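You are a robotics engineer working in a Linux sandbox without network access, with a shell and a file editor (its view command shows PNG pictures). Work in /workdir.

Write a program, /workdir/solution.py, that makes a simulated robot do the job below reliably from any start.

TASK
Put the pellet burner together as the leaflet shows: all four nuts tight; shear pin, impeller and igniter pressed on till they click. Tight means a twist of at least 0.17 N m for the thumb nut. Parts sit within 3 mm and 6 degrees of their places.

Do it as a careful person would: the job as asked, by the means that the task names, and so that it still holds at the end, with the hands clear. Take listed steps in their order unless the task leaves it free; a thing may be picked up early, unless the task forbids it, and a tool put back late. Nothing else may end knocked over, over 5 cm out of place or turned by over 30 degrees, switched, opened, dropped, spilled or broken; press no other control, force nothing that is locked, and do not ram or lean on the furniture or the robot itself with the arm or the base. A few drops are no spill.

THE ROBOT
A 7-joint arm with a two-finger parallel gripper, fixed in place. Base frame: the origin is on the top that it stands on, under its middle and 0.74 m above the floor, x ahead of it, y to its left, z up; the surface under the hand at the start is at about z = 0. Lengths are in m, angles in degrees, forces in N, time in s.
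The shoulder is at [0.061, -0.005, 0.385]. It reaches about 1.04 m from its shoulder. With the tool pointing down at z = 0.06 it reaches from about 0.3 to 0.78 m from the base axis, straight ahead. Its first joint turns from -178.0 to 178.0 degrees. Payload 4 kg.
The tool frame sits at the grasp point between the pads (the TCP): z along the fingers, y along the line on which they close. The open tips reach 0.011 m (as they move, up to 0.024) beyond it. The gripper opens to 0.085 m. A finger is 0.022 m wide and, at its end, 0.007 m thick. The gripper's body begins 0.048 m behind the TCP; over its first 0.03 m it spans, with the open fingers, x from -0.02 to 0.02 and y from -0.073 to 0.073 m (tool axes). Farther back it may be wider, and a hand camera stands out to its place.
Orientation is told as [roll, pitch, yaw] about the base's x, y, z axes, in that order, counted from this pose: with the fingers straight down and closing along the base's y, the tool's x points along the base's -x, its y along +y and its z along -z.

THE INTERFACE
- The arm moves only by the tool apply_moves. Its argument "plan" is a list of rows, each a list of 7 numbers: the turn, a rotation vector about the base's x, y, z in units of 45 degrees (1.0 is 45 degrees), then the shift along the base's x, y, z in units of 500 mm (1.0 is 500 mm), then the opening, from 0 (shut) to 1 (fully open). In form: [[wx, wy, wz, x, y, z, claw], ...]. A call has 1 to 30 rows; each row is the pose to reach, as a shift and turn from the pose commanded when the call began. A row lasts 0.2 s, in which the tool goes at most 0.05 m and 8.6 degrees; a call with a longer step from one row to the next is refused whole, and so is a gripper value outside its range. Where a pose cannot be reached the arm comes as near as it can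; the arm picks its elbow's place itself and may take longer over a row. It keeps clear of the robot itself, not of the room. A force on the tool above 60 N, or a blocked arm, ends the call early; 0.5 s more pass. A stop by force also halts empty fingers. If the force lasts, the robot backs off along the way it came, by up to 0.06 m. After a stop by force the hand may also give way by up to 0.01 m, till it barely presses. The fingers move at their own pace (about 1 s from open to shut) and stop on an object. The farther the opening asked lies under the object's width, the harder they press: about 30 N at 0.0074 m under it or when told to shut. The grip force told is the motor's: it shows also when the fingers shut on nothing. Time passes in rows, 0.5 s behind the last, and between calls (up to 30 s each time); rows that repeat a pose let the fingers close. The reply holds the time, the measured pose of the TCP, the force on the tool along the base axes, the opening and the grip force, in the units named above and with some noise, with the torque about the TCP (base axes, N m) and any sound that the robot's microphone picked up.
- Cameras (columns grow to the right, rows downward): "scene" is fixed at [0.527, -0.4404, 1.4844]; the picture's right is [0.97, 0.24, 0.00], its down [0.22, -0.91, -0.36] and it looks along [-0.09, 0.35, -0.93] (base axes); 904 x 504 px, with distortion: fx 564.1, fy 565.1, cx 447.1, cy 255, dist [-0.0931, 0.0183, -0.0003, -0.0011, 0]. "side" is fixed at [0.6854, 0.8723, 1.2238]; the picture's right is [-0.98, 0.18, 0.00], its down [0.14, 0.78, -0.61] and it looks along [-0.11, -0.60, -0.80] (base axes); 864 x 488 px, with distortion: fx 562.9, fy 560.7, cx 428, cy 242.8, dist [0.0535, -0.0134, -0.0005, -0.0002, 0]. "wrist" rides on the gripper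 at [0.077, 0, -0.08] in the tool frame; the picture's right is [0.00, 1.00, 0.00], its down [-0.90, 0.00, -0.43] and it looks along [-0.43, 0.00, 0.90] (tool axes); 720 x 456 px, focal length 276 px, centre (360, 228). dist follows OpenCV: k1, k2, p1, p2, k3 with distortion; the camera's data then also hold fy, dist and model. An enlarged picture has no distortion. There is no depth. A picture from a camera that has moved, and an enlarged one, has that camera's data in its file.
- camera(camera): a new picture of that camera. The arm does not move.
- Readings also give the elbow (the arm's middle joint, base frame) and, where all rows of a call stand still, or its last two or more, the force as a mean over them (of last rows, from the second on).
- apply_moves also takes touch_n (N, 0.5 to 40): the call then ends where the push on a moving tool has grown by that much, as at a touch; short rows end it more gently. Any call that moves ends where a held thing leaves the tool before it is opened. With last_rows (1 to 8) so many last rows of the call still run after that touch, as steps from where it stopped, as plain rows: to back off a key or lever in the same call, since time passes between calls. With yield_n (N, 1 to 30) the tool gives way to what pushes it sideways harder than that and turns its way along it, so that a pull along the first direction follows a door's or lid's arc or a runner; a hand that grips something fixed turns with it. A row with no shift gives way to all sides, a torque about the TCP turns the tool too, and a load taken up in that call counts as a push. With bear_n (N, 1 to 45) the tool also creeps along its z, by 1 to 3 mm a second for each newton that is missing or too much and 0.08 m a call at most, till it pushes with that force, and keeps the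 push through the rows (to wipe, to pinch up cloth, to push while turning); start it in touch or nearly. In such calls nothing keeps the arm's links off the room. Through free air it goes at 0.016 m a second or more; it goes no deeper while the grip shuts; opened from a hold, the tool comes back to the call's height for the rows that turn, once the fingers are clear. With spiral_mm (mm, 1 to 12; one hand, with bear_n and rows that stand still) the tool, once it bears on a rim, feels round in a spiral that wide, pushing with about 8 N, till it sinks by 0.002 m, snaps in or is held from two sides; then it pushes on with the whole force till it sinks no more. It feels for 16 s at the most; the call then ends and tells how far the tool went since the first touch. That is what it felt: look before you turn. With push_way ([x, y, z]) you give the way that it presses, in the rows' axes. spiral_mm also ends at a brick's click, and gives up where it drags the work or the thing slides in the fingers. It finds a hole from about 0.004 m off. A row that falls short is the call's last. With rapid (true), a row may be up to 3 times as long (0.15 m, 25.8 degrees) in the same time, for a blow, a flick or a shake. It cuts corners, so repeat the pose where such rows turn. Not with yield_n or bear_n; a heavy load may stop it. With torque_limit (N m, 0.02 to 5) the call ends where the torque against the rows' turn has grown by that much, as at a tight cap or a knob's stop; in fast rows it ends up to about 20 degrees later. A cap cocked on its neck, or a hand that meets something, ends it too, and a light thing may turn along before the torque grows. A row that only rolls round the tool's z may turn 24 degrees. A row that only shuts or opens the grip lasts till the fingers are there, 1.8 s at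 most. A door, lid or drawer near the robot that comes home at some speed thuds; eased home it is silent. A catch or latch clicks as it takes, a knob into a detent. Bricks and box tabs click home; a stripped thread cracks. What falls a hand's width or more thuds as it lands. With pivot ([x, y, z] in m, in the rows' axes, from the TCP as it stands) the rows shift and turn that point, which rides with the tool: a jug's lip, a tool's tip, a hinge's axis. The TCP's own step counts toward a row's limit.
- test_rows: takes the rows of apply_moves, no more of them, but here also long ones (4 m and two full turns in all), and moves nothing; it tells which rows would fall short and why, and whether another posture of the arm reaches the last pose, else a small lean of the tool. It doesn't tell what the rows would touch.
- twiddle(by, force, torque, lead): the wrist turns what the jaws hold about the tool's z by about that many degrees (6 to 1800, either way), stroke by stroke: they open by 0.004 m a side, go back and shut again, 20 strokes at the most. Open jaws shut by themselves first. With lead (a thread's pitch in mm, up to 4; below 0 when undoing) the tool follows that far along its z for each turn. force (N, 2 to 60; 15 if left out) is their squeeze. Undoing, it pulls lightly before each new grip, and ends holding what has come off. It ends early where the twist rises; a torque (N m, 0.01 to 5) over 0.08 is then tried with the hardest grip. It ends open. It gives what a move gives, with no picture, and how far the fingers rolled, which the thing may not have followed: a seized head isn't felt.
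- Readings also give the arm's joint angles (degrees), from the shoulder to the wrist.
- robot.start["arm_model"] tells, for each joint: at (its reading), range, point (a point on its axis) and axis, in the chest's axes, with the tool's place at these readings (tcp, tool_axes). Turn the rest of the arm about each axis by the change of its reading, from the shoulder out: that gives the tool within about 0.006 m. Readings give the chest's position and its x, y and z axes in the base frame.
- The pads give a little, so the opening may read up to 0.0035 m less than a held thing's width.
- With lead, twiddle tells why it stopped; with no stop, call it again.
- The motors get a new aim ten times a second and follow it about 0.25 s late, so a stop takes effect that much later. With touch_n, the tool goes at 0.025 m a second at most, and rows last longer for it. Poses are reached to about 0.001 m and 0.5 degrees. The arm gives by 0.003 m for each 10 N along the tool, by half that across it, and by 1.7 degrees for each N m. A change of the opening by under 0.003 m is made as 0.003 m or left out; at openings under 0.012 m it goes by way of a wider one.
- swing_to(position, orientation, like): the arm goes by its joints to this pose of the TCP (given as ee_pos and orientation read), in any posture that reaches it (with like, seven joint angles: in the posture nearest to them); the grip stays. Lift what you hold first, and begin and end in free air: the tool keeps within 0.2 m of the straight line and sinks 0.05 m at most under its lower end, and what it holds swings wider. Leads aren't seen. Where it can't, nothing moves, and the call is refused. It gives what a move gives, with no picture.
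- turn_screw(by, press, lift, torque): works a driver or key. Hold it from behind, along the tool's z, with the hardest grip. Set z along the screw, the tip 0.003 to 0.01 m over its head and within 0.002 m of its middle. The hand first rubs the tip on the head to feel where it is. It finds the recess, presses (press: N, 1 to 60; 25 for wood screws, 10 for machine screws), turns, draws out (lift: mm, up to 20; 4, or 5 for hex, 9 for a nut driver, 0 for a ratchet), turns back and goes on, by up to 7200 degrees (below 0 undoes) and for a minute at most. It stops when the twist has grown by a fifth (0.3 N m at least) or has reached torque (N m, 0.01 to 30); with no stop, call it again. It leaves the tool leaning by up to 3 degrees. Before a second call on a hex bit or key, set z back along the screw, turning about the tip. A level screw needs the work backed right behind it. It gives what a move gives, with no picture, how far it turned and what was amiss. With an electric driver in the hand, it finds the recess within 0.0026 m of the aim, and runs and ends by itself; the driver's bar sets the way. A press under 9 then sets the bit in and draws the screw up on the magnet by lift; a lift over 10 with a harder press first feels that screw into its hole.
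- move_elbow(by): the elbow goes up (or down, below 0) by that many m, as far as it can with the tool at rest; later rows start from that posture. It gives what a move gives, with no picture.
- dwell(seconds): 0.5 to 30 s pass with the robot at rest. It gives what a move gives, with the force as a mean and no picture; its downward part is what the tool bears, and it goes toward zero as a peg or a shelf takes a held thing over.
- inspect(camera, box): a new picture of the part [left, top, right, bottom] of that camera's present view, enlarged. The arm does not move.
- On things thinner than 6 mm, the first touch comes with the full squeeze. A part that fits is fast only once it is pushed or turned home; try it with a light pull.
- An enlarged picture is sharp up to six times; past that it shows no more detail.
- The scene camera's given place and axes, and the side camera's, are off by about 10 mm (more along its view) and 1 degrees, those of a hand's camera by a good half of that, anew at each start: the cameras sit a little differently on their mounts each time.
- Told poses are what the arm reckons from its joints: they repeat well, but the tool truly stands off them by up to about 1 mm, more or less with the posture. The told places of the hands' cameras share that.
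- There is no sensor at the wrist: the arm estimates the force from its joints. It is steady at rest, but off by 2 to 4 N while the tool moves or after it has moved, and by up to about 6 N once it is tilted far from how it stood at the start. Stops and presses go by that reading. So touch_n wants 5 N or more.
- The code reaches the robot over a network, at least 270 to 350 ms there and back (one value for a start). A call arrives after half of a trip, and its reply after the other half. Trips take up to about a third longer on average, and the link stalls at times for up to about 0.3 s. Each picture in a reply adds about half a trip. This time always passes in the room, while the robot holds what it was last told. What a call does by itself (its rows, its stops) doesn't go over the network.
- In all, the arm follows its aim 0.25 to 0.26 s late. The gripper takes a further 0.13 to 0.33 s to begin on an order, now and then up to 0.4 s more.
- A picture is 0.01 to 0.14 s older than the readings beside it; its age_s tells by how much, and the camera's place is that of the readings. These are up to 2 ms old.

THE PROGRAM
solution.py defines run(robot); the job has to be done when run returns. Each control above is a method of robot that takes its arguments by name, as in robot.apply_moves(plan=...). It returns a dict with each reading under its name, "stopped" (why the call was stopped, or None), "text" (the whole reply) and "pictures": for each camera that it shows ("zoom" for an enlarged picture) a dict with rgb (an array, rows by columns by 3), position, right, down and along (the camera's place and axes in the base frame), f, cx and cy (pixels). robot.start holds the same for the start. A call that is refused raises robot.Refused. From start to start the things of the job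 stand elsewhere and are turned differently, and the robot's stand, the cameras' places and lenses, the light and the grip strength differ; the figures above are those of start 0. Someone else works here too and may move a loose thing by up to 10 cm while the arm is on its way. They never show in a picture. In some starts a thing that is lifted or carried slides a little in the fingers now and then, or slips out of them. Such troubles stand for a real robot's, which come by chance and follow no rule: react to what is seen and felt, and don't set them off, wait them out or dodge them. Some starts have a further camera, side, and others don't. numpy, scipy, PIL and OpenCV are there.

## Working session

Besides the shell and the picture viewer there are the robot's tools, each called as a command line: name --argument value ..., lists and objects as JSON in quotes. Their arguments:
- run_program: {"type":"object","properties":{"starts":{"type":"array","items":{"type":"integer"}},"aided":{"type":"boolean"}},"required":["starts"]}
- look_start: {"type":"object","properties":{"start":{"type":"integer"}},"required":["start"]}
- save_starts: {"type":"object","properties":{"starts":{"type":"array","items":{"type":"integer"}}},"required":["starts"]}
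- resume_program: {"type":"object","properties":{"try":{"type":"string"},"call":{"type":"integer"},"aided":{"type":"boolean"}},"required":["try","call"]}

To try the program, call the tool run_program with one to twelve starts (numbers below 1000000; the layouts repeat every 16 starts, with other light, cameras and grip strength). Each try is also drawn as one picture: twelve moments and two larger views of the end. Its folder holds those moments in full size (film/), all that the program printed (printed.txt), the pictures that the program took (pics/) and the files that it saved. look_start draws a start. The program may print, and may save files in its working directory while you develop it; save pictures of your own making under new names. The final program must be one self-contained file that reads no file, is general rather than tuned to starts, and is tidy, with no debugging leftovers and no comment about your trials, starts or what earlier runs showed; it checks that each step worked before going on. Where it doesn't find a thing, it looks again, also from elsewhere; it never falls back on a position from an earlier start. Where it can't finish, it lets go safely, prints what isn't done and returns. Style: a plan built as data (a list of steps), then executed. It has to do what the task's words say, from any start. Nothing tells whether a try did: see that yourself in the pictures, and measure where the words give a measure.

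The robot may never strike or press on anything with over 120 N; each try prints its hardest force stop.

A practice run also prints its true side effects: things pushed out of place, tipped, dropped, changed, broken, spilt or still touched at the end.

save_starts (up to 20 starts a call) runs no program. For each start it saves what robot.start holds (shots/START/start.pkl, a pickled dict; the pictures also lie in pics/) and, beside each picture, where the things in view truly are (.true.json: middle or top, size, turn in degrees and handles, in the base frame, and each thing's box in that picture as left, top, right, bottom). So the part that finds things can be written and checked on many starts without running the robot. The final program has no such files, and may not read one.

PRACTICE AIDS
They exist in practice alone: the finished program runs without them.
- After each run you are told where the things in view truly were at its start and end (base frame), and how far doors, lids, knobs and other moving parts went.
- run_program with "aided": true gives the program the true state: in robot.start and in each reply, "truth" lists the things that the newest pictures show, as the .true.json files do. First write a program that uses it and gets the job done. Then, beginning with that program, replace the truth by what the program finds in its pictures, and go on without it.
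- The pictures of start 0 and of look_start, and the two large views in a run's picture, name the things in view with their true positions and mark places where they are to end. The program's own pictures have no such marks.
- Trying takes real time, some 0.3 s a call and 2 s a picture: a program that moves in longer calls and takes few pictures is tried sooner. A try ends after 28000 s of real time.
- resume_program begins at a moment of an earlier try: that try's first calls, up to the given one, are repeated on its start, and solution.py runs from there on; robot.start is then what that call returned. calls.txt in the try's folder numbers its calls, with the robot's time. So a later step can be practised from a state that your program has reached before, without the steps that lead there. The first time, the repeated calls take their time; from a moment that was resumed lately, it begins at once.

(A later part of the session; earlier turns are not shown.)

run_program --starts '[82,83,84,85,86,87,88,89,90,91,92,93]'

```text
start 82: the program ran to its end; ended at 1816 s after 927 calls; force stops 0; side effects: none; picture: runs/027_start82/film.png
truly, at the start (base frame, m): fire pot middle [0.329, -0.349, 0.03], turned 47.0 degrees; flame spreader middle [0.678, -0.314, 0.023], turned 11.0 degrees; combustion fan middle [0.143, 0.265, 0.013], turned -143.0 degrees; fan guard middle [-0.003, 0.3, 0.004], turned 54.0 degrees; auger motor middle [0.355, 0.45, 0.037], turned 173.0 degrees; nylon bearing middle [0.037, 0.235, 0.014], turned -168.0 degrees; auger middle [0.481, 0.125, 0.019], turned 132.0 degrees; auger cover middle [0.107, 0.365, 0.024], turned 57.0 degrees; pellet funnel middle [0.639, -0.08, 0.023], turned 108.0 degrees; thumb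 nut middle [0.512, -0.14, 0.012], turned 72.0 degrees; thumb nut middle [0.473, -0.417, 0.012], turned -150.0 degrees; thumb nut middle [0.573, -0.118, 0.012], turned 142.0 degrees; thumb nut middle [0.782, -0.127, 0.012], turned 8.0 degrees; igniter rod middle [0.474, -0.263, 0.046], turned -53.0 degrees; cooling impeller middle [0.313, 0.273, 0.011], turned -39.0 degrees; shear pin middle [0.499, -0.295, 0.054], turned -53.0 degrees
truly, at the end (base frame, m): fire pot middle [0.405, -0.079, 0.044], turned 135.0 degrees; flame spreader middle [0.405, -0.079, 0.089], turned 24.0 degrees; combustion fan middle [0.367, 0.069, 0.072], turned -135.0 degrees; fan guard middle [0.367, 0.069, 0.089], turned 45.0 degrees; auger motor middle [0.235, 0.092, 0.097], turned -45.0 degrees; nylon bearing middle [0.281, 0.045, 0.074], turned 135.0 degrees; auger middle [0.311, 0.015, 0.078], turned -45.0 degrees; auger cover middle [0.335, -0.009, 0.084], turned -45.0 degrees; pellet funnel middle [0.311, 0.015, 0.12], turned 135.0 degrees; thumb nut middle [0.401, 0.069, 0.104], turned 51.0 degrees; thumb nut middle [0.448, -0.035, 0.074], turned -152.0 degrees; thumb nut middle [0.332, 0.069, 0.104], turned 132.0 degrees; thumb nut middle [0.361, -0.123, 0.074], turned 39.0 degrees; igniter rod middle [0.469, -0.08, 0.05], turned -36.0 degrees; cooling impeller middle [0.227, 0.108, 0.133], turned -74.0 degrees; shear pin middle [0.253, 0.073, 0.083], turned 74.0 degrees
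nut: the fingers did not close on the nut
nut: the nut was not where it had been
auger: the auger needs another hold
The burner is put together.

start 83: the program ran to its end; ended at 1834 s after 990 calls; force stops 0; side effects: none; picture: runs/027_start83/film.png
truly, at the start (base frame, m): fire pot middle [0.227, -0.445, 0.03], turned 100.0 degrees; flame spreader middle [0.314, -0.665, 0.023], turned -114.0 degrees; combustion fan middle [0.204, 0.088, 0.013], turned -63.0 degrees; fan guard middle [0.243, 0.322, 0.004], turned 108.0 degrees; auger motor middle [0.385, 0.131, 0.037], turned 29.0 degrees; nylon bearing middle [0.469, 0.283, 0.014], turned 81.0 degrees; auger middle [0.465, -0.53, 0.014], turned -93.0 degrees; auger cover middle [0.54, 0.191, 0.024], turned 75.0 degrees; pellet funnel middle [0.375, -0.481, 0.023], turned 49.0 degrees; thumb nut middle [0.143, -0.265, 0.012], turned -160.0 degrees; thumb nut middle [0.339, -0.38, 0.012], turned 37.0 degrees; thumb nut middle [0.09, -0.225, 0.012], turned -173.0 degrees; thumb nut middle [0.036, -0.349, 0.012], turned 85.0 degrees; igniter rod middle [0.222, -0.588, 0.046], turned -121.0 degrees; cooling impeller middle [0.451, 0.015, 0.011], turned -137.0 degrees; shear pin middle [0.201, -0.622, 0.054], turned -121.0 degrees
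truly, at the end (base frame, m): fire pot middle [0.28, -0.293, 0.044], turned 90.0 degrees; flame spreader middle [0.28, -0.293, 0.089], turned -105.0 degrees; combustion fan middle [0.359, -0.16, 0.072], turned -90.0 degrees; fan guard middle [0.359, -0.16, 0.089], turned 90.0 degrees; auger motor middle [0.281, -0.052, 0.097], turned -90.0 degrees; nylon bearing middle [0.28, -0.116, 0.074], turned 90.0 degrees; auger middle [0.281, -0.16, 0.078], turned -90.0 degrees; auger cover middle [0.28, -0.192, 0.084], turned -90.0 degrees; pellet funnel middle [0.28, -0.158, 0.12], turned 90.0 degrees; thumb nut middle [0.342, -0.292, 0.074], turned -157.0 degrees; thumb nut middle [0.382, -0.184, 0.104], turned 40.0 degrees; thumb nut middle [0.218, -0.292, 0.074], turned 173.0 degrees; thumb nut middle [0.333, -0.135, 0.104], turned 107.0 degrees; igniter rod middle [0.325, -0.338, 0.05], turned -100.0 degrees; cooling impeller middle [0.287, -0.035, 0.133], turned -149.0 degrees; shear pin middle [0.281, -0.078, 0.083], turned -111.0 degrees
The burner is put together.

start 84: the program ran to its end; ended at 1934 s after 1047 calls; force stops 0; side effects: none; picture: runs/027_start84/film.png
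truly, at the start (base frame, m): fire pot middle [0.31, -0.346, 0.03], turned -82.0 degrees; flame spreader middle [0.571, -0.466, 0.023], turned 171.0 degrees; combustion fan middle [0.146, 0.15, 0.013], turned -71.0 degrees; fan guard middle [0.171, 0.269, 0.004], turned -64.0 degrees; auger motor middle [0.496, 0.287, 0.037], turned -87.0 degrees; nylon bearing middle [0.449, 0.206, 0.014], turned -51.0 degrees; auger middle [0.434, 0.037, 0.013], turned 80.0 degrees; auger cover middle [0.34, 0.395, 0.024], turned 160.0 degrees; pellet funnel middle [0.568, -0.351, 0.023], turned 170.0 degrees; thumb nut middle [0.215, -0.466, 0.012], turned 108.0 degrees; thumb nut middle [0.41, -0.191, 0.012], turned -17.0 degrees; thumb nut middle [0.103, -0.152, 0.012], turned 93.0 degrees; thumb nut middle [0.169, -0.402, 0.012], turned 153.0 degrees; igniter rod middle [0.302, -0.448, 0.046], turned -107.0 degrees; cooling impeller middle [0.281, 0.172, 0.011], turned -136.0 degrees; shear pin middle [0.291, -0.487, 0.054], turned -107.0 degrees
truly, at the end (base frame, m): fire pot middle [0.28, -0.192, 0.045], turned -90.0 degrees; flame spreader middle [0.28, -0.192, 0.089], turned 166.0 degrees; combustion fan middle [0.358, -0.06, 0.072], turned 180.0 degrees; fan guard middle [0.359, -0.06, 0.089], turned 180.0 degrees; auger motor middle [0.28, 0.049, 0.097], turned -90.0 degrees; nylon bearing middle [0.28, -0.016, 0.074], turned -90.0 degrees; auger middle [0.281, -0.059, 0.078], turned -89.0 degrees; auger cover middle [0.281, -0.092, 0.084], turned -90.0 degrees; pellet funnel middle [0.281, -0.057, 0.12], turned -180.0 degrees; thumb nut middle [0.383, -0.085, 0.104], turned 115.0 degrees; thumb nut middle [0.342, -0.192, 0.074], turned -90.0 degrees; thumb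 nut middle [0.218, -0.192, 0.074], turned 77.0 degrees; thumb nut middle [0.334, -0.036, 0.104], turned -176.0 degrees; igniter rod middle [0.325, -0.238, 0.05], turned -89.0 degrees; cooling impeller middle [0.286, 0.066, 0.133], turned -160.0 degrees; shear pin middle [0.28, 0.023, 0.083], turned 21.0 degrees
cover: the fingers did not close on the cover
cover: the cover was not where it had been
The burner is put together.

start 85: the program ran to its end; ended at 2037 s after 1068 calls; force stops 0; side effects: none; picture: runs/027_start85/film.png
truly, at the start (base frame, m): fire pot middle [0.525, -0.428, 0.03], turned -155.0 degrees; flame spreader middle [0.374, -0.462, 0.023], turned 90.0 degrees; combustion fan middle [0.23, 0.203, 0.013], turned -113.0 degrees; fan guard middle [0.212, 0.295, 0.004], turned 0.0 degrees; auger motor middle [0.518, 0.268, 0.037], turned -3.0 degrees; nylon bearing middle [0.308, 0.233, 0.014], turned 20.0 degrees; auger middle [0.463, -0.099, 0.02], turned -65.0 degrees; auger cover middle [0.384, 0.146, 0.024], turned 21.0 degrees; pellet funnel middle [0.281, -0.344, 0.023], turned 165.0 degrees; thumb nut middle [0.034, -0.505, 0.012], turned 34.0 degrees; thumb nut middle [0.101, -0.247, 0.012], turned -41.0 degrees; thumb nut middle [0.394, -0.379, 0.012], turned 161.0 degrees; thumb nut middle [0.159, -0.464, 0.012], turned -37.0 degrees; igniter rod middle [0.239, -0.488, 0.046], turned -106.0 degrees; cooling impeller middle [0.43, 0.369, 0.011], turned 126.0 degrees; shear pin middle [0.228, -0.526, 0.054], turned -106.0 degrees
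truly, at the end (base frame, m): fire pot middle [0.281, -0.192, 0.044], turned -90.0 degrees; flame spreader middle [0.28, -0.193, 0.089], turned 92.0 degrees; combustion fan middle [0.358, -0.06, 0.072], turned -180.0 degrees; fan guard middle [0.359, -0.06, 0.089], turned -90.0 degrees; auger motor middle [0.281, 0.048, 0.097], turned -90.0 degrees; nylon bearing middle [0.28, -0.016, 0.074], turned -90.0 degrees; auger middle [0.28, -0.06, 0.078], turned -90.0 degrees; auger cover middle [0.281, -0.092, 0.084], turned -90.0 degrees; pellet funnel middle [0.281, -0.059, 0.12], turned -180.0 degrees; thumb nut middle [0.333, -0.036, 0.104], turned 72.0 degrees; thumb nut middle [0.342, -0.192, 0.074], turned -37.0 degrees; thumb nut middle [0.382, -0.085, 0.104], turned 158.0 degrees; thumb nut middle [0.218, -0.192, 0.074], turned 105.0 degrees; igniter rod middle [0.325, -0.238, 0.05], turned -81.0 degrees; cooling impeller middle [0.287, 0.065, 0.133], turned 100.0 degrees; shear pin middle [0.281, 0.022, 0.083], turned 19.0 degrees
nut: the nut was not where it had been
nut: the nut was not where it had been
nut: the nut was not where it had been
nut: the nut was not where it had been
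nut: the nut was not where it had been
The burner is put together.

start 86: the program ran to its end; ended at 1844 s after 966 calls; force stops 0; side effects: none; picture: runs/027_start86/film.png
truly, at the start (base frame, m): fire pot middle [0.552, 0.023, 0.03], turned -43.0 degrees; flame spreader middle [0.322, -0.208, 0.023], turned 81.0 degrees; combustion fan middle [0.153, 0.538, 0.013], turned -69.0 degrees; fan guard middle [0.381, 0.809, 0.004], turned -114.0 degrees; auger motor middle [0.332, 0.607, 0.037], turned -107.0 degrees; nylon bearing middle [0.464, 0.555, 0.014], turned -52.0 degrees; auger middle [0.449, 0.394, 0.02], turned -93.0 degrees; auger cover middle [0.562, 0.688, 0.024], turned -59.0 degrees; pellet funnel middle [0.392, -0.001, 0.023], turned 16.0 degrees; thumb nut middle [0.131, 0.381, 0.012], turned -164.0 degrees; thumb nut middle [0.463, 0.139, 0.012], turned -140.0 degrees; thumb nut middle [0.203, 0.086, 0.012], turned 93.0 degrees; thumb nut middle [0.292, -0.083, 0.012], turned -106.0 degrees; igniter rod middle [0.288, 0.058, 0.046], turned -84.0 degrees; cooling impeller middle [0.104, 0.651, 0.011], turned -80.0 degrees; shear pin middle [0.293, 0.018, 0.054], turned -84.0 degrees
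truly, at the end (base frame, m): fire pot middle [0.279, 0.208, 0.044], turned 90.0 degrees; flame spreader middle [0.279, 0.209, 0.089], turned 161.0 degrees; combustion fan middle [0.358, 0.34, 0.072], turned -90.0 degrees; fan guard middle [0.358, 0.339, 0.089], turned 0.0 degrees; auger motor middle [0.28, 0.448, 0.097], turned -90.0 degrees; nylon bearing middle [0.28, 0.384, 0.074], turned -90.0 degrees; auger middle [0.279, 0.341, 0.078], turned -90.0 degrees; auger cover middle [0.28, 0.308, 0.084], turned -90.0 degrees; pellet funnel middle [0.28, 0.342, 0.12], turned 91.0 degrees; thumb nut middle [0.382, 0.316, 0.104], turned 113.0 degrees; thumb nut middle [0.333, 0.364, 0.104], turned -145.0 degrees; thumb nut middle [0.218, 0.208, 0.074], turned 89.0 degrees; thumb nut middle [0.342, 0.208, 0.074], turned -84.0 degrees; igniter rod middle [0.325, 0.162, 0.05], turned -70.0 degrees; cooling impeller middle [0.286, 0.465, 0.133], turned -110.0 degrees; shear pin middle [0.28, 0.422, 0.083], turned -18.0 degrees
The burner is put together.

start 87: the program ran to its end; ended at 2150 s after 1165 calls; force stops 0; side effects: none; picture: runs/027_start87/film.png
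truly, at the start (base frame, m): fire pot middle [0.161, -0.423, 0.03], turned 1.0 degrees; flame spreader middle [0.335, -0.516, 0.023], turned 2.0 degrees; combustion fan middle [0.233, 0.386, 0.013], turned 145.0 degrees; fan guard middle [0.135, 0.315, 0.004], turned -118.0 degrees; auger motor middle [0.327, 0.179, 0.037], turned -110.0 degrees; nylon bearing middle [0.278, 0.304, 0.014], turned -1.0 degrees; auger middle [0.428, 0.202, 0.014], turned 87.0 degrees; auger cover middle [0.542, 0.203, 0.024], turned 120.0 degrees; pellet funnel middle [0.468, -0.207, 0.023], turned -25.0 degrees; thumb nut middle [0.111, -0.279, 0.012], turned 85.0 degrees; thumb nut middle [0.383, -0.298, 0.012], turned 173.0 degrees; thumb nut middle [0.112, -0.142, 0.012], turned 140.0 degrees; thumb nut middle [0.403, -0.481, 0.012], turned -48.0 degrees; igniter rod middle [0.299, -0.336, 0.046], turned -96.0 degrees; cooling impeller middle [0.462, 0.419, 0.011], turned 180.0 degrees; shear pin middle [0.294, -0.375, 0.054], turned -96.0 degrees
truly, at the end (base frame, m): fire pot middle [0.28, -0.192, 0.044], turned 90.0 degrees; flame spreader middle [0.279, -0.191, 0.089], turned 10.0 degrees; combustion fan middle [0.358, -0.059, 0.072], turned 90.0 degrees; fan guard middle [0.358, -0.06, 0.089], turned 180.0 degrees; auger motor middle [0.281, 0.048, 0.097], turned -90.0 degrees; nylon bearing middle [0.281, -0.016, 0.074], turned -90.0 degrees; auger middle [0.28, -0.06, 0.078], turned -91.0 degrees; auger cover middle [0.281, -0.091, 0.084], turned -90.0 degrees; pellet funnel middle [0.28, -0.057, 0.12], turned 0.0 degrees; thumb nut middle [0.342, -0.192, 0.074], turned 85.0 degrees; thumb nut middle [0.334, -0.036, 0.104], turned -167.0 degrees; thumb nut middle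 [0.218, -0.192, 0.074], turned 112.0 degrees; thumb nut middle [0.383, -0.085, 0.104], turned -117.0 degrees; igniter rod middle [0.325, -0.238, 0.05], turned -85.0 degrees; cooling impeller middle [0.287, 0.065, 0.133], turned 141.0 degrees; shear pin middle [0.281, 0.022, 0.082], turned 146.0 degrees
fan: the fan was not where it had been
pot: the pot did not come up
solution.py:1843: RuntimeWarning: invalid value encountered in arccos
  angle = np.degrees(np.arccos(min(up[2], 1)))
pin: a swing was stopped: the held thing left the tool; the commanded pose is now the measured one
spreader: a move was stopped: stopped in row 2: the held thing left the tool; the commanded pose is now the measured one
The burner is put together.

start 88: the program ran to its end; ended at 1971 s after 1039 calls; force stops 0; side effects: none; picture: runs/027_start88/film.png
truly, at the start (base frame, m): fire pot middle [0.342, -0.534, 0.03], turned -170.0 degrees; flame spreader middle [0.21, -0.623, 0.023], turned 116.0 degrees; combustion fan middle [0.168, 0.153, 0.013], turned -63.0 degrees; fan guard middle [0.371, 0.344, 0.004], turned -105.0 degrees; auger motor middle [0.282, 0.135, 0.037], turned -103.0 degrees; auger middle [0.362, -0.055, 0.014], turned 88.0 degrees; auger cover middle [0.433, 0.195, 0.024], turned 35.0 degrees; pellet funnel middle [0.373, -0.285, 0.023], turned -177.0 degrees; thumb nut middle [0.034, -0.415, 0.012], turned 26.0 degrees; thumb nut middle [0.041, -0.253, 0.012], turned -151.0 degrees; thumb nut middle [0.427, -0.433, 0.012], turned 148.0 degrees; thumb nut middle [0.069, -0.641, 0.012], turned 71.0 degrees; igniter rod middle [0.16, -0.469, 0.046], turned -87.0 degrees; cooling impeller middle [0.19, 0.29, 0.011], turned 104.0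 degrees; shear pin middle [0.162, -0.509, 0.054], turned -87.0 degrees; leaflet middle [0.552, -0.165, 0.133], turned -89.0 degrees
truly, at the end (base frame, m): fire pot middle [0.23, -0.243, 0.044], turned -90.0 degrees; flame spreader middle [0.23, -0.243, 0.089], turned 128.0 degrees; combustion fan middle [0.309, -0.11, 0.072], turned -90.0 degrees; fan guard middle [0.308, -0.11, 0.089], turned 180.0 degrees; auger motor middle [0.231, -0.002, 0.097], turned -91.0 degrees; nylon bearing middle [0.231, -0.065, 0.074], turned 90.0 degrees; auger middle [0.231, -0.109, 0.078], turned -89.0 degrees; auger cover middle [0.23, -0.142, 0.084], turned -90.0 degrees; pellet funnel middle [0.23, -0.108, 0.12], turned 180.0 degrees; thumb nut middle [0.292, -0.242, 0.074], turned 36.0 degrees; thumb nut middle [0.168, -0.242, 0.074], turned -176.0 degrees; thumb nut middle [0.332, -0.134, 0.104], turned 133.0 degrees; thumb nut middle [0.284, -0.085, 0.104], turned 103.0 degrees; igniter rod middle [0.275, -0.288, 0.05], turned -60.0 degrees; cooling impeller middle [0.237, 0.015, 0.133], turned 40.0 degrees; shear pin middle [0.23, -0.028, 0.083], turned -139.0 degrees
The burner is put together.

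start 89: the program ran to its end; ended at 1951 s after 995 calls; force stops 0; side effects: none; picture: runs/027_start89/film.png
truly, at the start (base frame, m): fire pot middle [0.526, -0.303, 0.03], turned -80.0 degrees; flame spreader middle [0.324, -0.486, 0.023], turned -52.0 degrees; combustion fan middle [0.328, 0.352, 0.013], turned -154.0 degrees; fan guard middle [0.161, 0.307, 0.004], turned -124.0 degrees; auger motor middle [0.31, 0.181, 0.037], turned 119.0 degrees; nylon bearing middle [0.452, 0.354, 0.014], turned -9.0 degrees; auger middle [0.441, 0.006, 0.02], turned -85.0 degrees; auger cover middle [0.432, 0.22, 0.024], turned -90.0 degrees; pellet funnel middle [0.288, -0.377, 0.023], turned 174.0 degrees; thumb nut middle [0.073, -0.478, 0.012], turned 114.0 degrees; thumb nut middle [0.108, -0.16, 0.012], turned 173.0 degrees; thumb nut middle [0.142, -0.086, 0.012], turned -73.0 degrees; thumb nut middle [0.239, -0.539, 0.012], turned 176.0 degrees; igniter rod middle [0.183, -0.34, 0.046], turned -94.0 degrees; cooling impeller middle [0.509, 0.275, 0.011], turned -179.0 degrees; shear pin middle [0.18, -0.38, 0.054], turned -94.0 degrees
truly, at the end (base frame, m): fire pot middle [0.281, -0.192, 0.044], turned -90.0 degrees; flame spreader middle [0.28, -0.193, 0.089], turned -38.0 degrees; combustion fan middle [0.359, -0.06, 0.072], turned -180.0 degrees; fan guard middle [0.359, -0.06, 0.089], turned 180.0 degrees; auger motor middle [0.281, 0.048, 0.097], turned -89.0 degrees; nylon bearing middle [0.28, -0.016, 0.074], turned -90.0 degrees; auger middle [0.281, -0.06, 0.078], turned -90.0 degrees; auger cover middle [0.28, -0.092, 0.084], turned -90.0 degrees; pellet funnel middle [0.28, -0.058, 0.12], turned -90.0 degrees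; thumb nut middle [0.382, -0.085, 0.104], turned 152.0 degrees; thumb nut middle [0.342, -0.192, 0.074], turned -179.0 degrees; thumb nut middle [0.218, -0.192, 0.074], turned -86.0 degrees; thumb nut middle [0.333, -0.035, 0.104], turned -163.0 degrees; igniter rod middle [0.325, -0.238, 0.05], turned -60.0 degrees; cooling impeller middle [0.287, 0.065, 0.133], turned 171.0 degrees; shear pin middle [0.281, 0.022, 0.083], turned 28.0 degrees
The burner is put together.

start 90: the program ran to its end; ended at 1826 s after 943 calls; force stops 0; side effects: none; picture: runs/027_start90/film.png
truly, at the start (base frame, m): fire pot middle [0.235, 0.177, 0.03], turned -160.0 degrees; flame spreader middle [0.074, 0.241, 0.023], turned -117.0 degrees; combustion fan middle [0.771, 0.499, 0.013], turned -141.0 degrees; fan guard middle [0.882, 0.477, 0.004], turned 8.0 degrees; auger motor middle [0.773, 0.246, 0.037], turned 76.0 degrees; nylon bearing middle [0.766, 0.116, 0.014], turned 66.0 degrees; auger middle [0.594, 0.129, 0.02], turned 177.0 degrees; auger cover middle [0.789, 0.007, 0.024], turned -126.0 degrees; pellet funnel middle [0.421, 0.132, 0.023], turned 90.0 degrees; thumb nut middle [0.298, 0.348, 0.012], turned 70.0 degrees; thumb nut middle [0.33, 0.492, 0.012], turned -159.0 degrees; thumb nut middle [0.494, 0.421, 0.012], turned 118.0 degrees; thumb nut middle [0.241, 0.579, 0.012], turned 179.0 degrees; igniter rod middle [0.205, 0.347, 0.046], turned -171.0 degrees; cooling impeller middle [0.961, 0.212, 0.011], turned 167.0 degrees; shear pin middle [0.166, 0.341, 0.054], turned -171.0 degrees
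truly, at the end (base frame, m): fire pot middle [0.407, 0.32, 0.044], turned -180.0 degrees; flame spreader middle [0.407, 0.32, 0.089], turned -159.0 degrees; combustion fan middle [0.54, 0.242, 0.072], turned -90.0 degrees; fan guard middle [0.541, 0.241, 0.089], turned 90.0 degrees; auger motor middle [0.649, 0.321, 0.097], turned 180.0 degrees; nylon bearing middle [0.583, 0.32, 0.074], turned -180.0 degrees; auger middle [0.541, 0.32, 0.078], turned -180.0 degrees; auger cover middle [0.508, 0.321, 0.084], turned -180.0 degrees; pellet funnel middle [0.541, 0.321, 0.12], turned 90.0 degrees; thumb nut middle [0.408, 0.258, 0.074], turned 45.0 degrees; thumb nut middle [0.564, 0.266, 0.104], turned 134.0 degrees; thumb nut middle [0.408, 0.382, 0.074], turned 46.0 degrees; thumb nut middle [0.516, 0.218, 0.104], turned 103.0 degrees; igniter rod middle [0.362, 0.275, 0.05], turned 160.0 degrees; cooling impeller middle [0.666, 0.315, 0.133], turned -91.0 degrees; shear pin middle [0.623, 0.321, 0.083], turned 139.0 degrees
nut: the nut needs another hold
The burner is put together.

start 91: the program ran to its end; ended at 1909 s after 1054 calls; force stops 0; side effects: none; picture: runs/027_start91/film.png
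truly, at the start (base frame, m): fire pot middle [0.748, -0.132, 0.03], turned 138.0 degrees; flame spreader middle [0.925, -0.15, 0.023], turned 15.0 degrees; combustion fan middle [0.309, -0.164, 0.013], turned 71.0 degrees; fan guard middle [0.107, 0.294, 0.004], turned 109.0 degrees; auger motor middle [0.306, 0.137, 0.037], turned -29.0 degrees; nylon bearing middle [0.365, 0.223, 0.014], turned -127.0 degrees; auger middle [0.535, 0.127, 0.02], turned -56.0 degrees; auger cover middle [0.389, 0.341, 0.024], turned -5.0 degrees; pellet funnel middle [0.63, -0.293, 0.023], turned -56.0 degrees; thumb nut middle [0.476, -0.332, 0.012], turned -82.0 degrees; thumb nut middle [0.58, -0.436, 0.012], turned 163.0 degrees; thumb nut middle [0.361, -0.254, 0.012], turned 87.0 degrees; thumb nut middle [0.809, -0.328, 0.012], turned 131.0 degrees; igniter rod middle [0.686, -0.342, 0.046], turned -42.0 degrees; cooling impeller middle [0.196, 0.189, 0.011], turned -60.0 degrees; shear pin middle [0.716, -0.368, 0.054], turned -42.0 degrees
truly, at the end (base frame, m): fire pot middle [0.547, -0.15, 0.044], turned 135.0 degrees; flame spreader middle [0.547, -0.151, 0.089], turned 101.0 degrees; combustion fan middle [0.507, -0.001, 0.072], turned 45.0 degrees; fan guard middle [0.508, -0.001, 0.089], turned -45.0 degrees; auger motor middle [0.376, 0.02, 0.097], turned -45.0 degrees; nylon bearing middle [0.421, -0.025, 0.074], turned -45.0 degrees; auger middle [0.452, -0.057, 0.078], turned -45.0 degrees; auger cover middle [0.476, -0.079, 0.084], turned -45.0 degrees; pellet funnel middle [0.452, -0.055, 0.12], turned -45.0 degrees; thumb nut middle [0.473, -0.002, 0.104], turned -74.0 degrees; thumb nut middle [0.59, -0.106, 0.074], turned 152.0 degrees; thumb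 nut middle [0.542, -0.002, 0.104], turned 90.0 degrees; thumb nut middle [0.502, -0.194, 0.074], turned 36.0 degrees; igniter rod middle [0.61, -0.151, 0.05], turned -25.0 degrees; cooling impeller middle [0.368, 0.037, 0.133], turned -105.0 degrees; shear pin middle [0.395, 0.002, 0.083], turned -76.0 degrees
The burner is put together.

start 92: the program ran to its end; ended at 2314 s after 1293 calls; force stops 0; side effects: none; picture: runs/027_start92/film.png
truly, at the start (base frame, m): fire pot middle [0.224, -0.248, 0.03], turned -98.0 degrees; flame spreader middle [0.142, -0.515, 0.023], turned 86.0 degrees; combustion fan middle [0.238, 0.082, 0.013], turned -25.0 degrees; fan guard middle [0.459, 0.358, 0.004], turned 13.0 degrees; auger motor middle [0.809, 0.159, 0.037], turned 9.0 degrees; nylon bearing middle [0.513, 0.155, 0.014], turned -92.0 degrees; auger middle [0.46, -0.163, 0.02], turned -140.0 degrees; auger cover middle [0.598, 0.087, 0.024], turned -106.0 degrees; pellet funnel middle [0.095, -0.413, 0.023], turned -171.0 degrees; thumb nut middle [0.312, -0.319, 0.012], turned -161.0 degrees; thumb nut middle [0.087, -0.189, 0.012], turned -78.0 degrees; thumb nut middle [-0.054, -0.148, 0.012], turned -79.0 degrees; thumb nut middle [0.397, -0.42, 0.012], turned 74.0 degrees; igniter rod middle [0.059, -0.305, 0.046], turned -149.0 degrees; cooling impeller middle [0.765, 0.045, 0.011], turned -24.0 degrees; shear pin middle [0.025, -0.325, 0.054], turned -149.0 degrees
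truly, at the end (base frame, m): fire pot middle [0.274, -0.122, 0.044], turned 45.0 degrees; flame spreader middle [0.275, -0.122, 0.089], turned 175.0 degrees; combustion fan middle [0.424, -0.084, 0.072], turned -135.0 degrees; fan guard middle [0.424, -0.083, 0.089], turned -135.0 degrees; auger motor middle [0.445, 0.048, 0.097], turned -135.0 degrees; nylon bearing middle [0.399, 0.003, 0.074], turned -136.0 degrees; auger middle [0.369, -0.028, 0.078], turned -135.0 degrees; auger cover middle [0.346, -0.051, 0.084], turned -135.0 degrees; pellet funnel middle [0.37, -0.027, 0.12], turned -135.0 degrees; thumb nut middle [0.423, -0.049, 0.104], turned -144.0 degrees; thumb nut middle [0.231, -0.078, 0.074], turned -44.0 degrees; thumb nut middle [0.318, -0.165, 0.074], turned -48.0 degrees; thumb nut middle [0.423, -0.118, 0.104], turned 139.0 degrees; igniter rod middle [0.274, -0.186, 0.05], turned -105.0 degrees; cooling impeller middle [0.461, 0.056, 0.133], turned -25.0 degrees; shear pin middle [0.427, 0.03, 0.083], turned 78.0 degrees
guard: a swing was stopped: the held thing left the tool; the commanded pose is now the measured one
nut: the nut was not where it had been
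bearing: the bearing does not go in
bearing: the bearing does not go in
bearing: the bearing does not go in
pin: the pin does not go in
pin: the pin does not go in
The burner is put together.

start 93: the program ran to its end; ended at 2111 s after 1104 calls; force stops 0; side effects: none; picture: runs/027_start93/film.png
truly, at the start (base frame, m): fire pot middle [0.657, -0.079, 0.03], turned -2.0 degrees; flame spreader middle [0.846, 0.038, 0.023], turned 177.0 degrees; combustion fan middle [0.322, -0.101, 0.013], turned 95.0 degrees; fan guard middle [0.098, 0.264, 0.004], turned 58.0 degrees; auger motor middle [0.249, 0.235, 0.037], turned 53.0 degrees; nylon bearing middle [0.08, 0.413, 0.014], turned -79.0 degrees; auger middle [0.447, 0.213, 0.02], turned -54.0 degrees; auger cover middle [0.252, 0.425, 0.024], turned -133.0 degrees; pellet funnel middle [0.625, 0.063, 0.023], turned -53.0 degrees; thumb nut middle [0.564, 0.019, 0.012], turned 48.0 degrees; thumb nut middle [0.441, -0.301, 0.012], turned -49.0 degrees; thumb nut middle [0.761, -0.332, 0.012], turned 133.0 degrees; thumb nut middle [0.737, -0.154, 0.012], turned -178.0 degrees; igniter rod middle [0.676, -0.24, 0.046], turned -46.0 degrees; cooling impeller middle [0.316, 0.353, 0.011], turned -133.0 degrees; shear pin middle [0.704, -0.269, 0.054], turned -46.0 degrees
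truly, at the end (base frame, m): fire pot middle [0.476, -0.079, 0.044], turned -45.0 degrees; flame spreader middle [0.476, -0.079, 0.089], turned 95.0 degrees; combustion fan middle [0.438, 0.069, 0.072], turned 135.0 degrees; fan guard middle [0.437, 0.069, 0.089], turned 45.0 degrees; auger motor middle [0.305, 0.091, 0.097], turned -45.0 degrees; nylon bearing middle [0.351, 0.045, 0.074], turned -45.0 degrees; auger middle [0.381, 0.014, 0.078], turned -45.0 degrees; auger cover middle [0.404, -0.008, 0.084], turned -45.0 degrees; pellet funnel middle [0.38, 0.015, 0.12], turned -45.0 degrees; thumb nut middle [0.519, -0.035, 0.074], turned -38.0 degrees; thumb nut middle [0.402, 0.069, 0.104], turned -46.0 degrees; thumb nut middle [0.431, -0.123, 0.074], turned 160.0 degrees; thumb nut middle [0.472, 0.069, 0.104], turned 164.0 degrees; igniter rod middle [0.54, -0.08, 0.05], turned -35.0 degrees; cooling impeller middle [0.297, 0.107, 0.133], turned -165.0 degrees; shear pin middle [0.323, 0.072, 0.083], turned 103.0 degrees
pin: the pin does not go in
pin: the pin is not seen in the fingers
The burner is put together.
```

```bash
cd /workdir; sed -n 1825,1870p solution.py; grep -n "arccos\|arcsin\|np.sqrt" solution.py
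```

```text
    def borne_out(self, thing):
        """Looks at an oddly lying thing from elsewhere; True if one pose fits this view and the one it was found in."""
        first = thing.pose, self.last_view
        self.visit([thing], 1)
        second, others = (thing.pose, self.last_view), self.bench.bodies([thing])
        fits = [fit_in_both(thing.kind, T, view, other, others) for (T, view), (_, other) in ((first, second), (second, first))]
        thing.score, thing.pose = max(fits, key=lambda fit: fit[0])
        return thing.score > LIKELY

    def resting_poses(self, thing, eye):
        """The poses, near its present one and on the same line of sight, in which a thing can lie at rest."""
        if thing.kind.name in self.in_stand:
            yield thing.pose
        elif not thing.kind.rolls:
            ground = self.bench.over_chassis(thing.middle[None])[0] * DECK * MM
            for rest in thing.kind.rests:
                up = max((thing.pose[:3, :3] @ (rest @ alike)[2, :3] for alike in thing.kind.alike), key=lambda up: up[2])
                angle = np.degrees(np.arccos(min(up[2], 1)))
                if angle < 30:
                    yield grounded(thing.kind, turned(thing.pose, angle * unit(np.cross(up, UP)), thing.middle), eye, ground)

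    def best_fit(self, kind, guesses, shifts, stray, view, others):
        """The best (score, pose) that comes of the guesses, each moved by one of the shifts."""
        model, trials, fits = self.model_of(kind), [], []
        for T in guesses:
            scores = scan(model, T, shifts, view, 1.2 * MM, model.radius / 20, others)
            trials.append((scores.max(), shifted(T, shifts[scores.argmax()])))
        for _, T in sorted(trials, key=lambda trial: -trial[0])[:len(trials) // 8 + 1][:8]:
            T = refine(model, T, [view], stray, (3, 2, 1.5, 1, 1), others, turn(yaw_of(T) * UP))
            hit, seen = match(model, T, [view], others)
            points = apply(T, model.wire)
            sunk, afloat = -points[:, 2].min() / MM, min(points[:, 2].min(), clearance(points[::4], others).min()) / MM
            fits.append((hit / kind.usual * min(1, seen / 0.5) - max(0, sunk - 2) / 12 - max(0, afloat - 8) / 30, T))
        return max(fits, key=lambda fit: fit[0])

    def fit_auger(self, kind, fit, stray, view, others):
        """Betters a (score, pose) of the auger, whose flight also matches when it is screwed along or rolled aside."""
        for _ in range(2):
            along = grid(0.075, 0, 0, step=0.5 * MM) @ fit[1][:3, :3].T
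            fit = max(fit, self.best_fit(kind, screwed(kind, fit[1]), along, stray, view, others), key=lambda fit: fit[0])
            if not POSSIBLE < fit[0] < 0.95:
                break
            aside, shifts = sidestepped(kind, fit[1], view.eye), grid(MM, MM, 0, step=MM)
            fit = max(fit, self.best_fit(kind, aside, shifts, stray, view, others), key=lambda fit: fit[0])
        return fit
71:    return np.degrees(np.arccos(np.clip(T[2, 2], -1, 1)))
382:    return (np.sqrt(57.15 ** 2 - (opening / MM / 2 - 4.9) ** 2) - 32.4) * MM
461:            tilt, side = np.degrees([np.arccos(np.clip(-normal[2], -1, 1)), np.arctan2(normal[1], normal[0])])
682:    merit = np.where((here >= before) & (here > after), np.sqrt(here) * np.exp(-1.4 * (steps / reach) ** 2), 0)
935:        lean = np.arccos(unit(wrist - self.shoulder)[2]) - np.arccos((a * a + d * d - b * b) / (2 * a * d))
936:        elbow = np.pi - np.arccos((a * a + b * b - d * d) / (2 * a * b))
939:        joints[4:] = -np.degrees([np.arctan2(-M[1, 2], -M[0, 2]), -np.arccos(np.clip(M[2, 2], -1, 1)),
1843:                angle = np.degrees(np.arccos(min(up[2], 1)))
```

View /workdir/runs/027_start87/film.png

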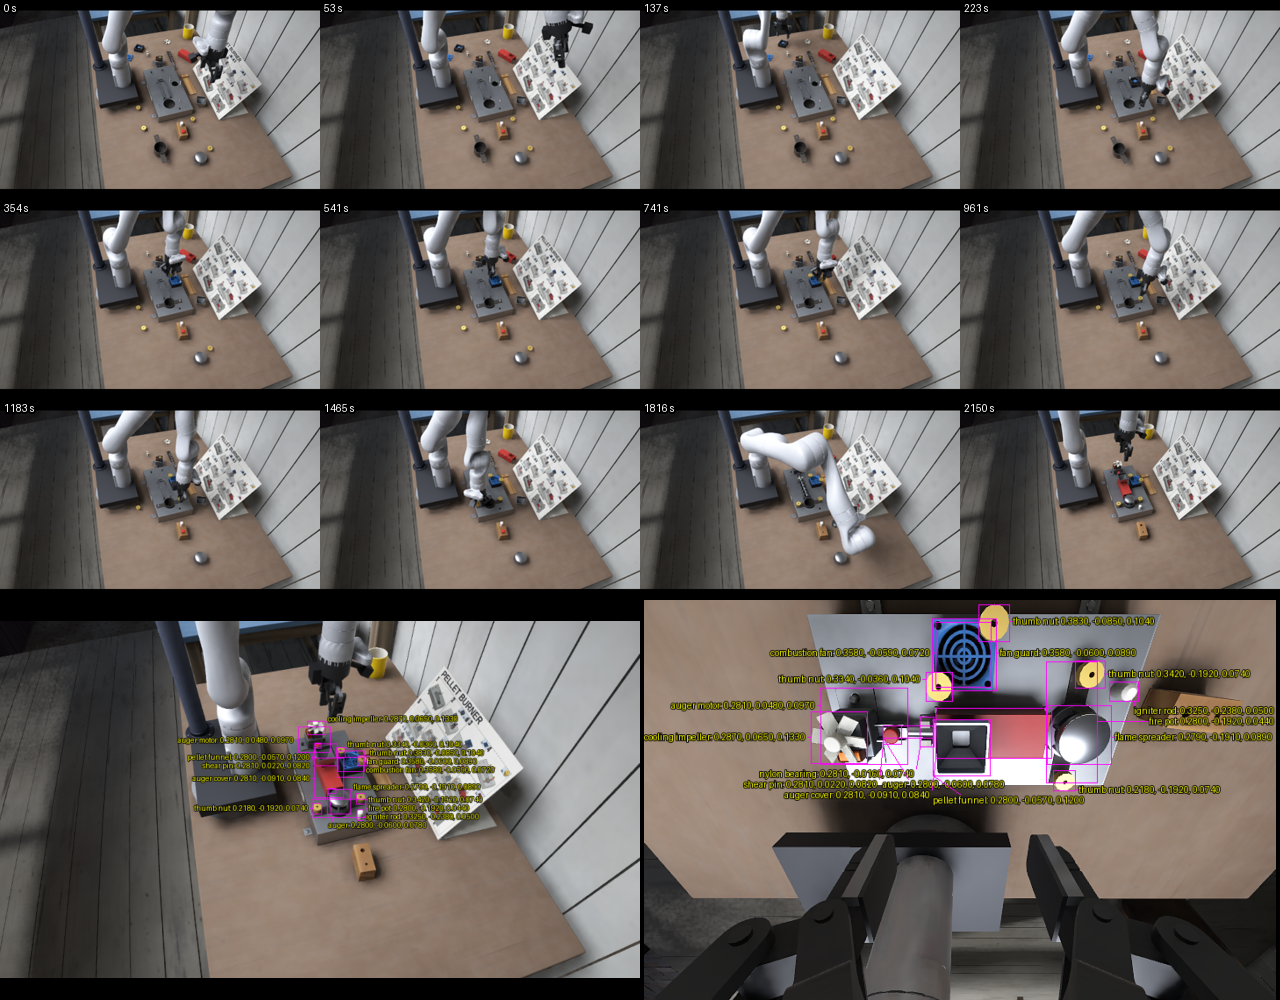

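View /workdir/runs/027_start92/film.png

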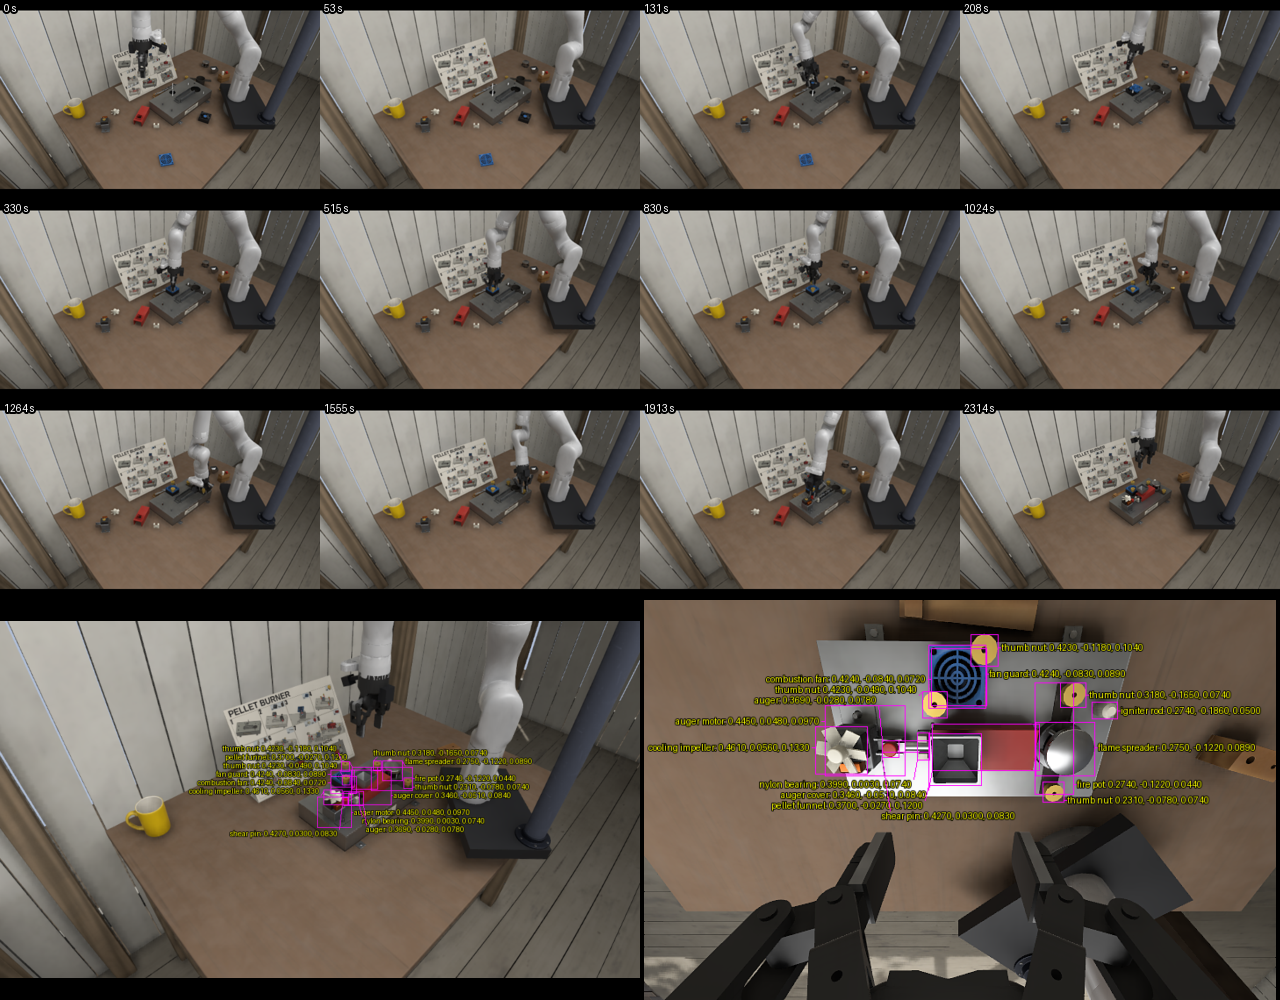

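```bash
cd /workdir; ls runs/027_start92 | head; head -5 runs/027_start92/calls.txt; awk '$1>=740 && $1<=1100' runs/027_start92/calls.txt | awk '{printf "%s:%s:%s ", $1,$2,substr($4,1,4)} END{print ""}' | fold -w 220; cat dev/see.py
```

```text
calls.txt
film
film.png
pics
printed.txt
solution.py
1 8.1 s swing_to
2 9.1 s apply_moves
3 9.3 s camera
4 17.2 s swing_to
5 18.2 s apply_moves
740:1497.0:appl 741:1498.0:appl 742:1499.2:appl 743:1500.3:appl 744:1501.2:appl 745:1502.2:appl 746:1503.2:appl 747:1504.2:appl 748:1505.3:appl 749:1506.3:appl 750:1507.3:appl 751:1508.3:appl 752:1509.3:appl 753:1510.3:a
ppl 754:1512.0:appl 755:1513.0:appl 756:1513.9:appl 757:1514.9:appl 758:1515.9:appl 759:1516.9:appl 760:1517.9:appl 761:1519.5:appl 762:1524.3:appl 763:1526.3:appl 764:1527.4:appl 765:1528.3:appl 766:1529.3:appl 767:1530
.3:appl 768:1531.3:appl 769:1533.1:appl 770:1535.3:appl 771:1536.9:appl 772:1537.9:appl 773:1539.1:appl 774:1540.8:appl 775:1541.8:appl 776:1542.8:appl 777:1543.8:appl 778:1544.8:appl 779:1545.7:appl 780:1546.7:appl 781:
1547.7:appl 782:1548.7:appl 783:1549.7:appl 784:1550.9:appl 785:1551.8:appl 786:1553.7:appl 787:1555.5:appl 788:1556.4:appl 789:1557.4:appl 790:1558.7:appl 791:1559.8:appl 792:1561.9:appl 793:1566.5:appl 794:1568.4:appl 
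795:1569.4:appl 796:1570.6:appl 797:1572.2:appl 798:1573.2:appl 799:1574.2:appl 800:1575.2:appl 801:1576.2:appl 802:1577.1:appl 803:1578.1:appl 804:1579.1:appl 805:1580.1:appl 806:1581.1:appl 807:1582.1:appl 808:1583.1:a
ppl 809:1584.1:appl 810:1585.2:appl 811:1586.2:appl 812:1587.6:appl 813:1588.6:appl 814:1589.6:appl 815:1589.8:insp 816:1592.0:appl 817:1594.4:swin 818:1597.0:swin 819:1598.2:appl 820:1599.2:appl 821:1600.4:appl 822:1600
.7:insp 823:1601.9:appl 824:1604.5:appl 825:1606.1:appl 826:1609.1:appl 827:1609.4:insp 828:1610.9:appl 829:1613.2:swin 830:1615.2:appl 831:1615.4:insp 832:1616.0:came 833:1617.2:appl 834:1618.2:appl 835:1619.2:appl 836:
1620.1:appl 837:1621.5:appl 838:1622.5:appl 839:1623.5:appl 840:1623.8:insp 841:1624.3:came 842:1625.5:appl 843:1625.8:insp 844:1626.4:came 845:1627.6:appl 846:1628.6:appl 847:1629.6:appl 848:1630.6:appl 849:1632.2:appl 
850:1633.2:appl 851:1634.2:appl 852:1634.5:insp 853:1635.0:came 854:1636.2:appl 855:1637.6:appl 856:1638.6:appl 857:1639.6:appl 858:1639.9:insp 859:1640.5:came 860:1641.6:appl 861:1642.6:appl 862:1643.6:appl 863:1644.6:a
ppl 864:1646.0:appl 865:1647.0:appl 866:1650.1:appl 867:1659.8:swin 868:1661.8:appl 869:1662.0:insp 870:1662.6:came 871:1663.8:appl 872:1665.2:appl 873:1666.2:appl 874:1667.2:appl 875:1667.5:insp 876:1668.0:came 877:1669
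.2:appl 878:1670.6:appl 879:1671.6:appl 880:1672.6:appl 881:1672.9:insp 882:1673.4:came 883:1674.6:appl 884:1675.5:appl 885:1676.5:appl 886:1677.5:appl 887:1678.9:appl 888:1679.9:appl 889:1680.9:appl 890:1681.2:insp 891:
1681.8:came 892:1683.0:appl 893:1684.0:appl 894:1685.4:appl 895:1686.4:appl 896:1689.4:appl 897:1698.0:swin 898:1699.2:appl 899:1700.3:appl 900:1703.1:appl 901:1704.7:appl 902:1706.3:appl 903:1706.6:insp 904:1708.8:appl 
905:1711.0:swin 906:1712.1:appl 907:1713.8:appl 908:1714.0:insp 909:1715.2:appl 910:1717.8:appl 911:1719.6:appl 912:1722.6:appl 913:1722.9:insp 914:1724.6:appl 915:1727.5:swin 916:1729.6:appl 917:1729.9:insp 918:1730.5:c
ame 919:1731.7:appl 920:1732.7:appl 921:1733.7:appl 922:1734.6:appl 923:1736.1:appl 924:1737.1:appl 925:1738.1:appl 926:1738.4:insp 927:1739.0:came 928:1740.2:appl 929:1741.2:appl 930:1742.2:appl 931:1743.5:appl 932:1744
.5:appl 933:1745.5:appl 934:1745.8:insp 935:1746.3:came 936:1747.5:appl 937:1748.5:appl 938:1749.5:appl 939:1750.5:appl 940:1751.9:appl 941:1752.9:appl 942:1753.9:appl 943:1754.2:insp 944:1754.7:came 945:1755.9:appl 946:
1756.9:appl 947:1757.9:appl 948:1758.9:appl 949:1760.3:appl 950:1761.3:appl 951:1764.3:appl 952:1767.3:appl 953:1767.6:insp 954:1768.1:came 955:1769.4:appl 956:1770.4:appl 957:1771.4:appl 958:1772.4:appl 959:1774.0:appl 
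960:1775.8:appl 961:1777.0:appl 962:1777.2:insp 963:1779.3:appl 964:1784.0:swin 965:1785.0:appl 966:1786.1:appl 967:1787.9:appl 968:1788.2:insp 969:1789.5:appl 970:1792.7:appl 971:1794.8:appl 972:1797.8:appl 973:1798.1:i
nsp 974:1800.0:appl 975:1808.3:swin 976:1809.9:appl 977:1810.2:insp 978:1810.8:came 979:1812.0:appl 980:1814.7:appl 981:1816.1:appl 982:1817.3:appl 983:1817.6:insp 984:1819.4:appl 985:1827.8:swin 986:1828.8:appl 987:1829
.8:appl 988:1831.2:appl 989:1831.5:insp 990:1835.0:appl 991:1837.8:appl 992:1839.4:appl 993:1842.4:appl 994:1842.7:insp 995:1844.4:appl 996:1846.4:swin 997:1847.4:appl 998:1849.6:appl 999:1849.9:insp 1000:1850.4:came 100
1:1851.6:appl 1002:1854.2:appl 1003:1855.7:appl 1004:1856.9:appl 1005:1857.1:insp 1006:1862.2:appl 1007:1865.1:swin 1008:1868.0:swin 1009:1869.0:appl 1010:1870.2:appl 1011:1870.5:insp 1012:1871.7:appl 1013:1874.5:appl 10
14:1876.1:appl 1015:1879.1:appl 1016:1879.4:insp 1017:1882.1:appl 1018:1885.4:swin 1019:1888.6:swin 1020:1889.6:appl 1021:1891.8:appl 1022:1892.1:insp 1023:1892.7:came 1024:1895.7:appl 1025:1900.0:swin 1026:1901.0:appl 1
027:1903.2:appl 1028:1903.5:insp 1029:1904.0:came 1030:1906.1:appl 1031:1906.4:insp 1032:1906.9:came 1033:1908.2:appl 1034:1909.2:appl 1035:1910.2:appl 1036:1911.6:appl 1037:1912.6:appl 1038:1914.4:appl 1039:1914.7:insp 
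1040:1915.2:came 1041:1916.4:appl 1042:1917.4:appl 1043:1918.4:appl 1044:1919.8:appl 1045:1920.9:appl 1046:1922.5:appl 1047:1922.8:insp 1048:1923.4:came 1049:1924.6:appl 1050:1925.6:appl 1051:1926.6:appl 1052:1927.5:appl
 1053:1929.0:appl 1054:1930.0:appl 1055:1931.6:appl 1056:1931.9:insp 1057:1932.5:came 1058:1933.7:appl 1059:1934.7:appl 1060:1935.7:appl 1061:1936.7:appl 1062:1938.1:appl 1063:1939.1:appl 1064:1943.1:appl 1065:1945.0:app
l 1066:1947.5:swin 1067:1948.5:appl 1068:1950.7:appl 1069:1951.0:insp 1070:1951.6:came 1071:1952.8:appl 1072:1953.8:appl 1073:1955.3:appl 1074:1956.3:appl 1075:1957.9:appl 1076:1958.2:insp 1077:1958.8:came 1078:1960.0:ap
pl 1079:1961.0:appl 1080:1962.0:appl 1081:1963.5:appl 1082:1964.5:appl 1083:1966.2:appl 1084:1966.4:insp 1085:1967.0:came 1086:1968.2:appl 1087:1969.2:appl 1088:1970.2:appl 1089:1971.2:appl 1090:1972.6:appl 1091:1973.7:a
ppl 1092:1975.3:appl 1093:1975.6:insp 1094:1976.1:came 1095:1977.3:appl 1096:1978.3:appl 1097:1979.3:appl 1098:1980.4:appl 1099:1981.8:appl 1100:1982.8:appl 
from joint import *
run=sys.argv[1]; pm=picmap(run); ims=[]
for n in map(int,sys.argv[2:]):
    p=loadpic(pm[n]); im=(255*(p['rgb']/255.)**0.8).astype(np.uint8); cv2.putText(im,f"{n} z{p['position'][2]:.3f}",(10,30),0,1,(0,255,0),2); ims.append(im)
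mont(ims,3,'/tmp/m.png',1,.75)
```

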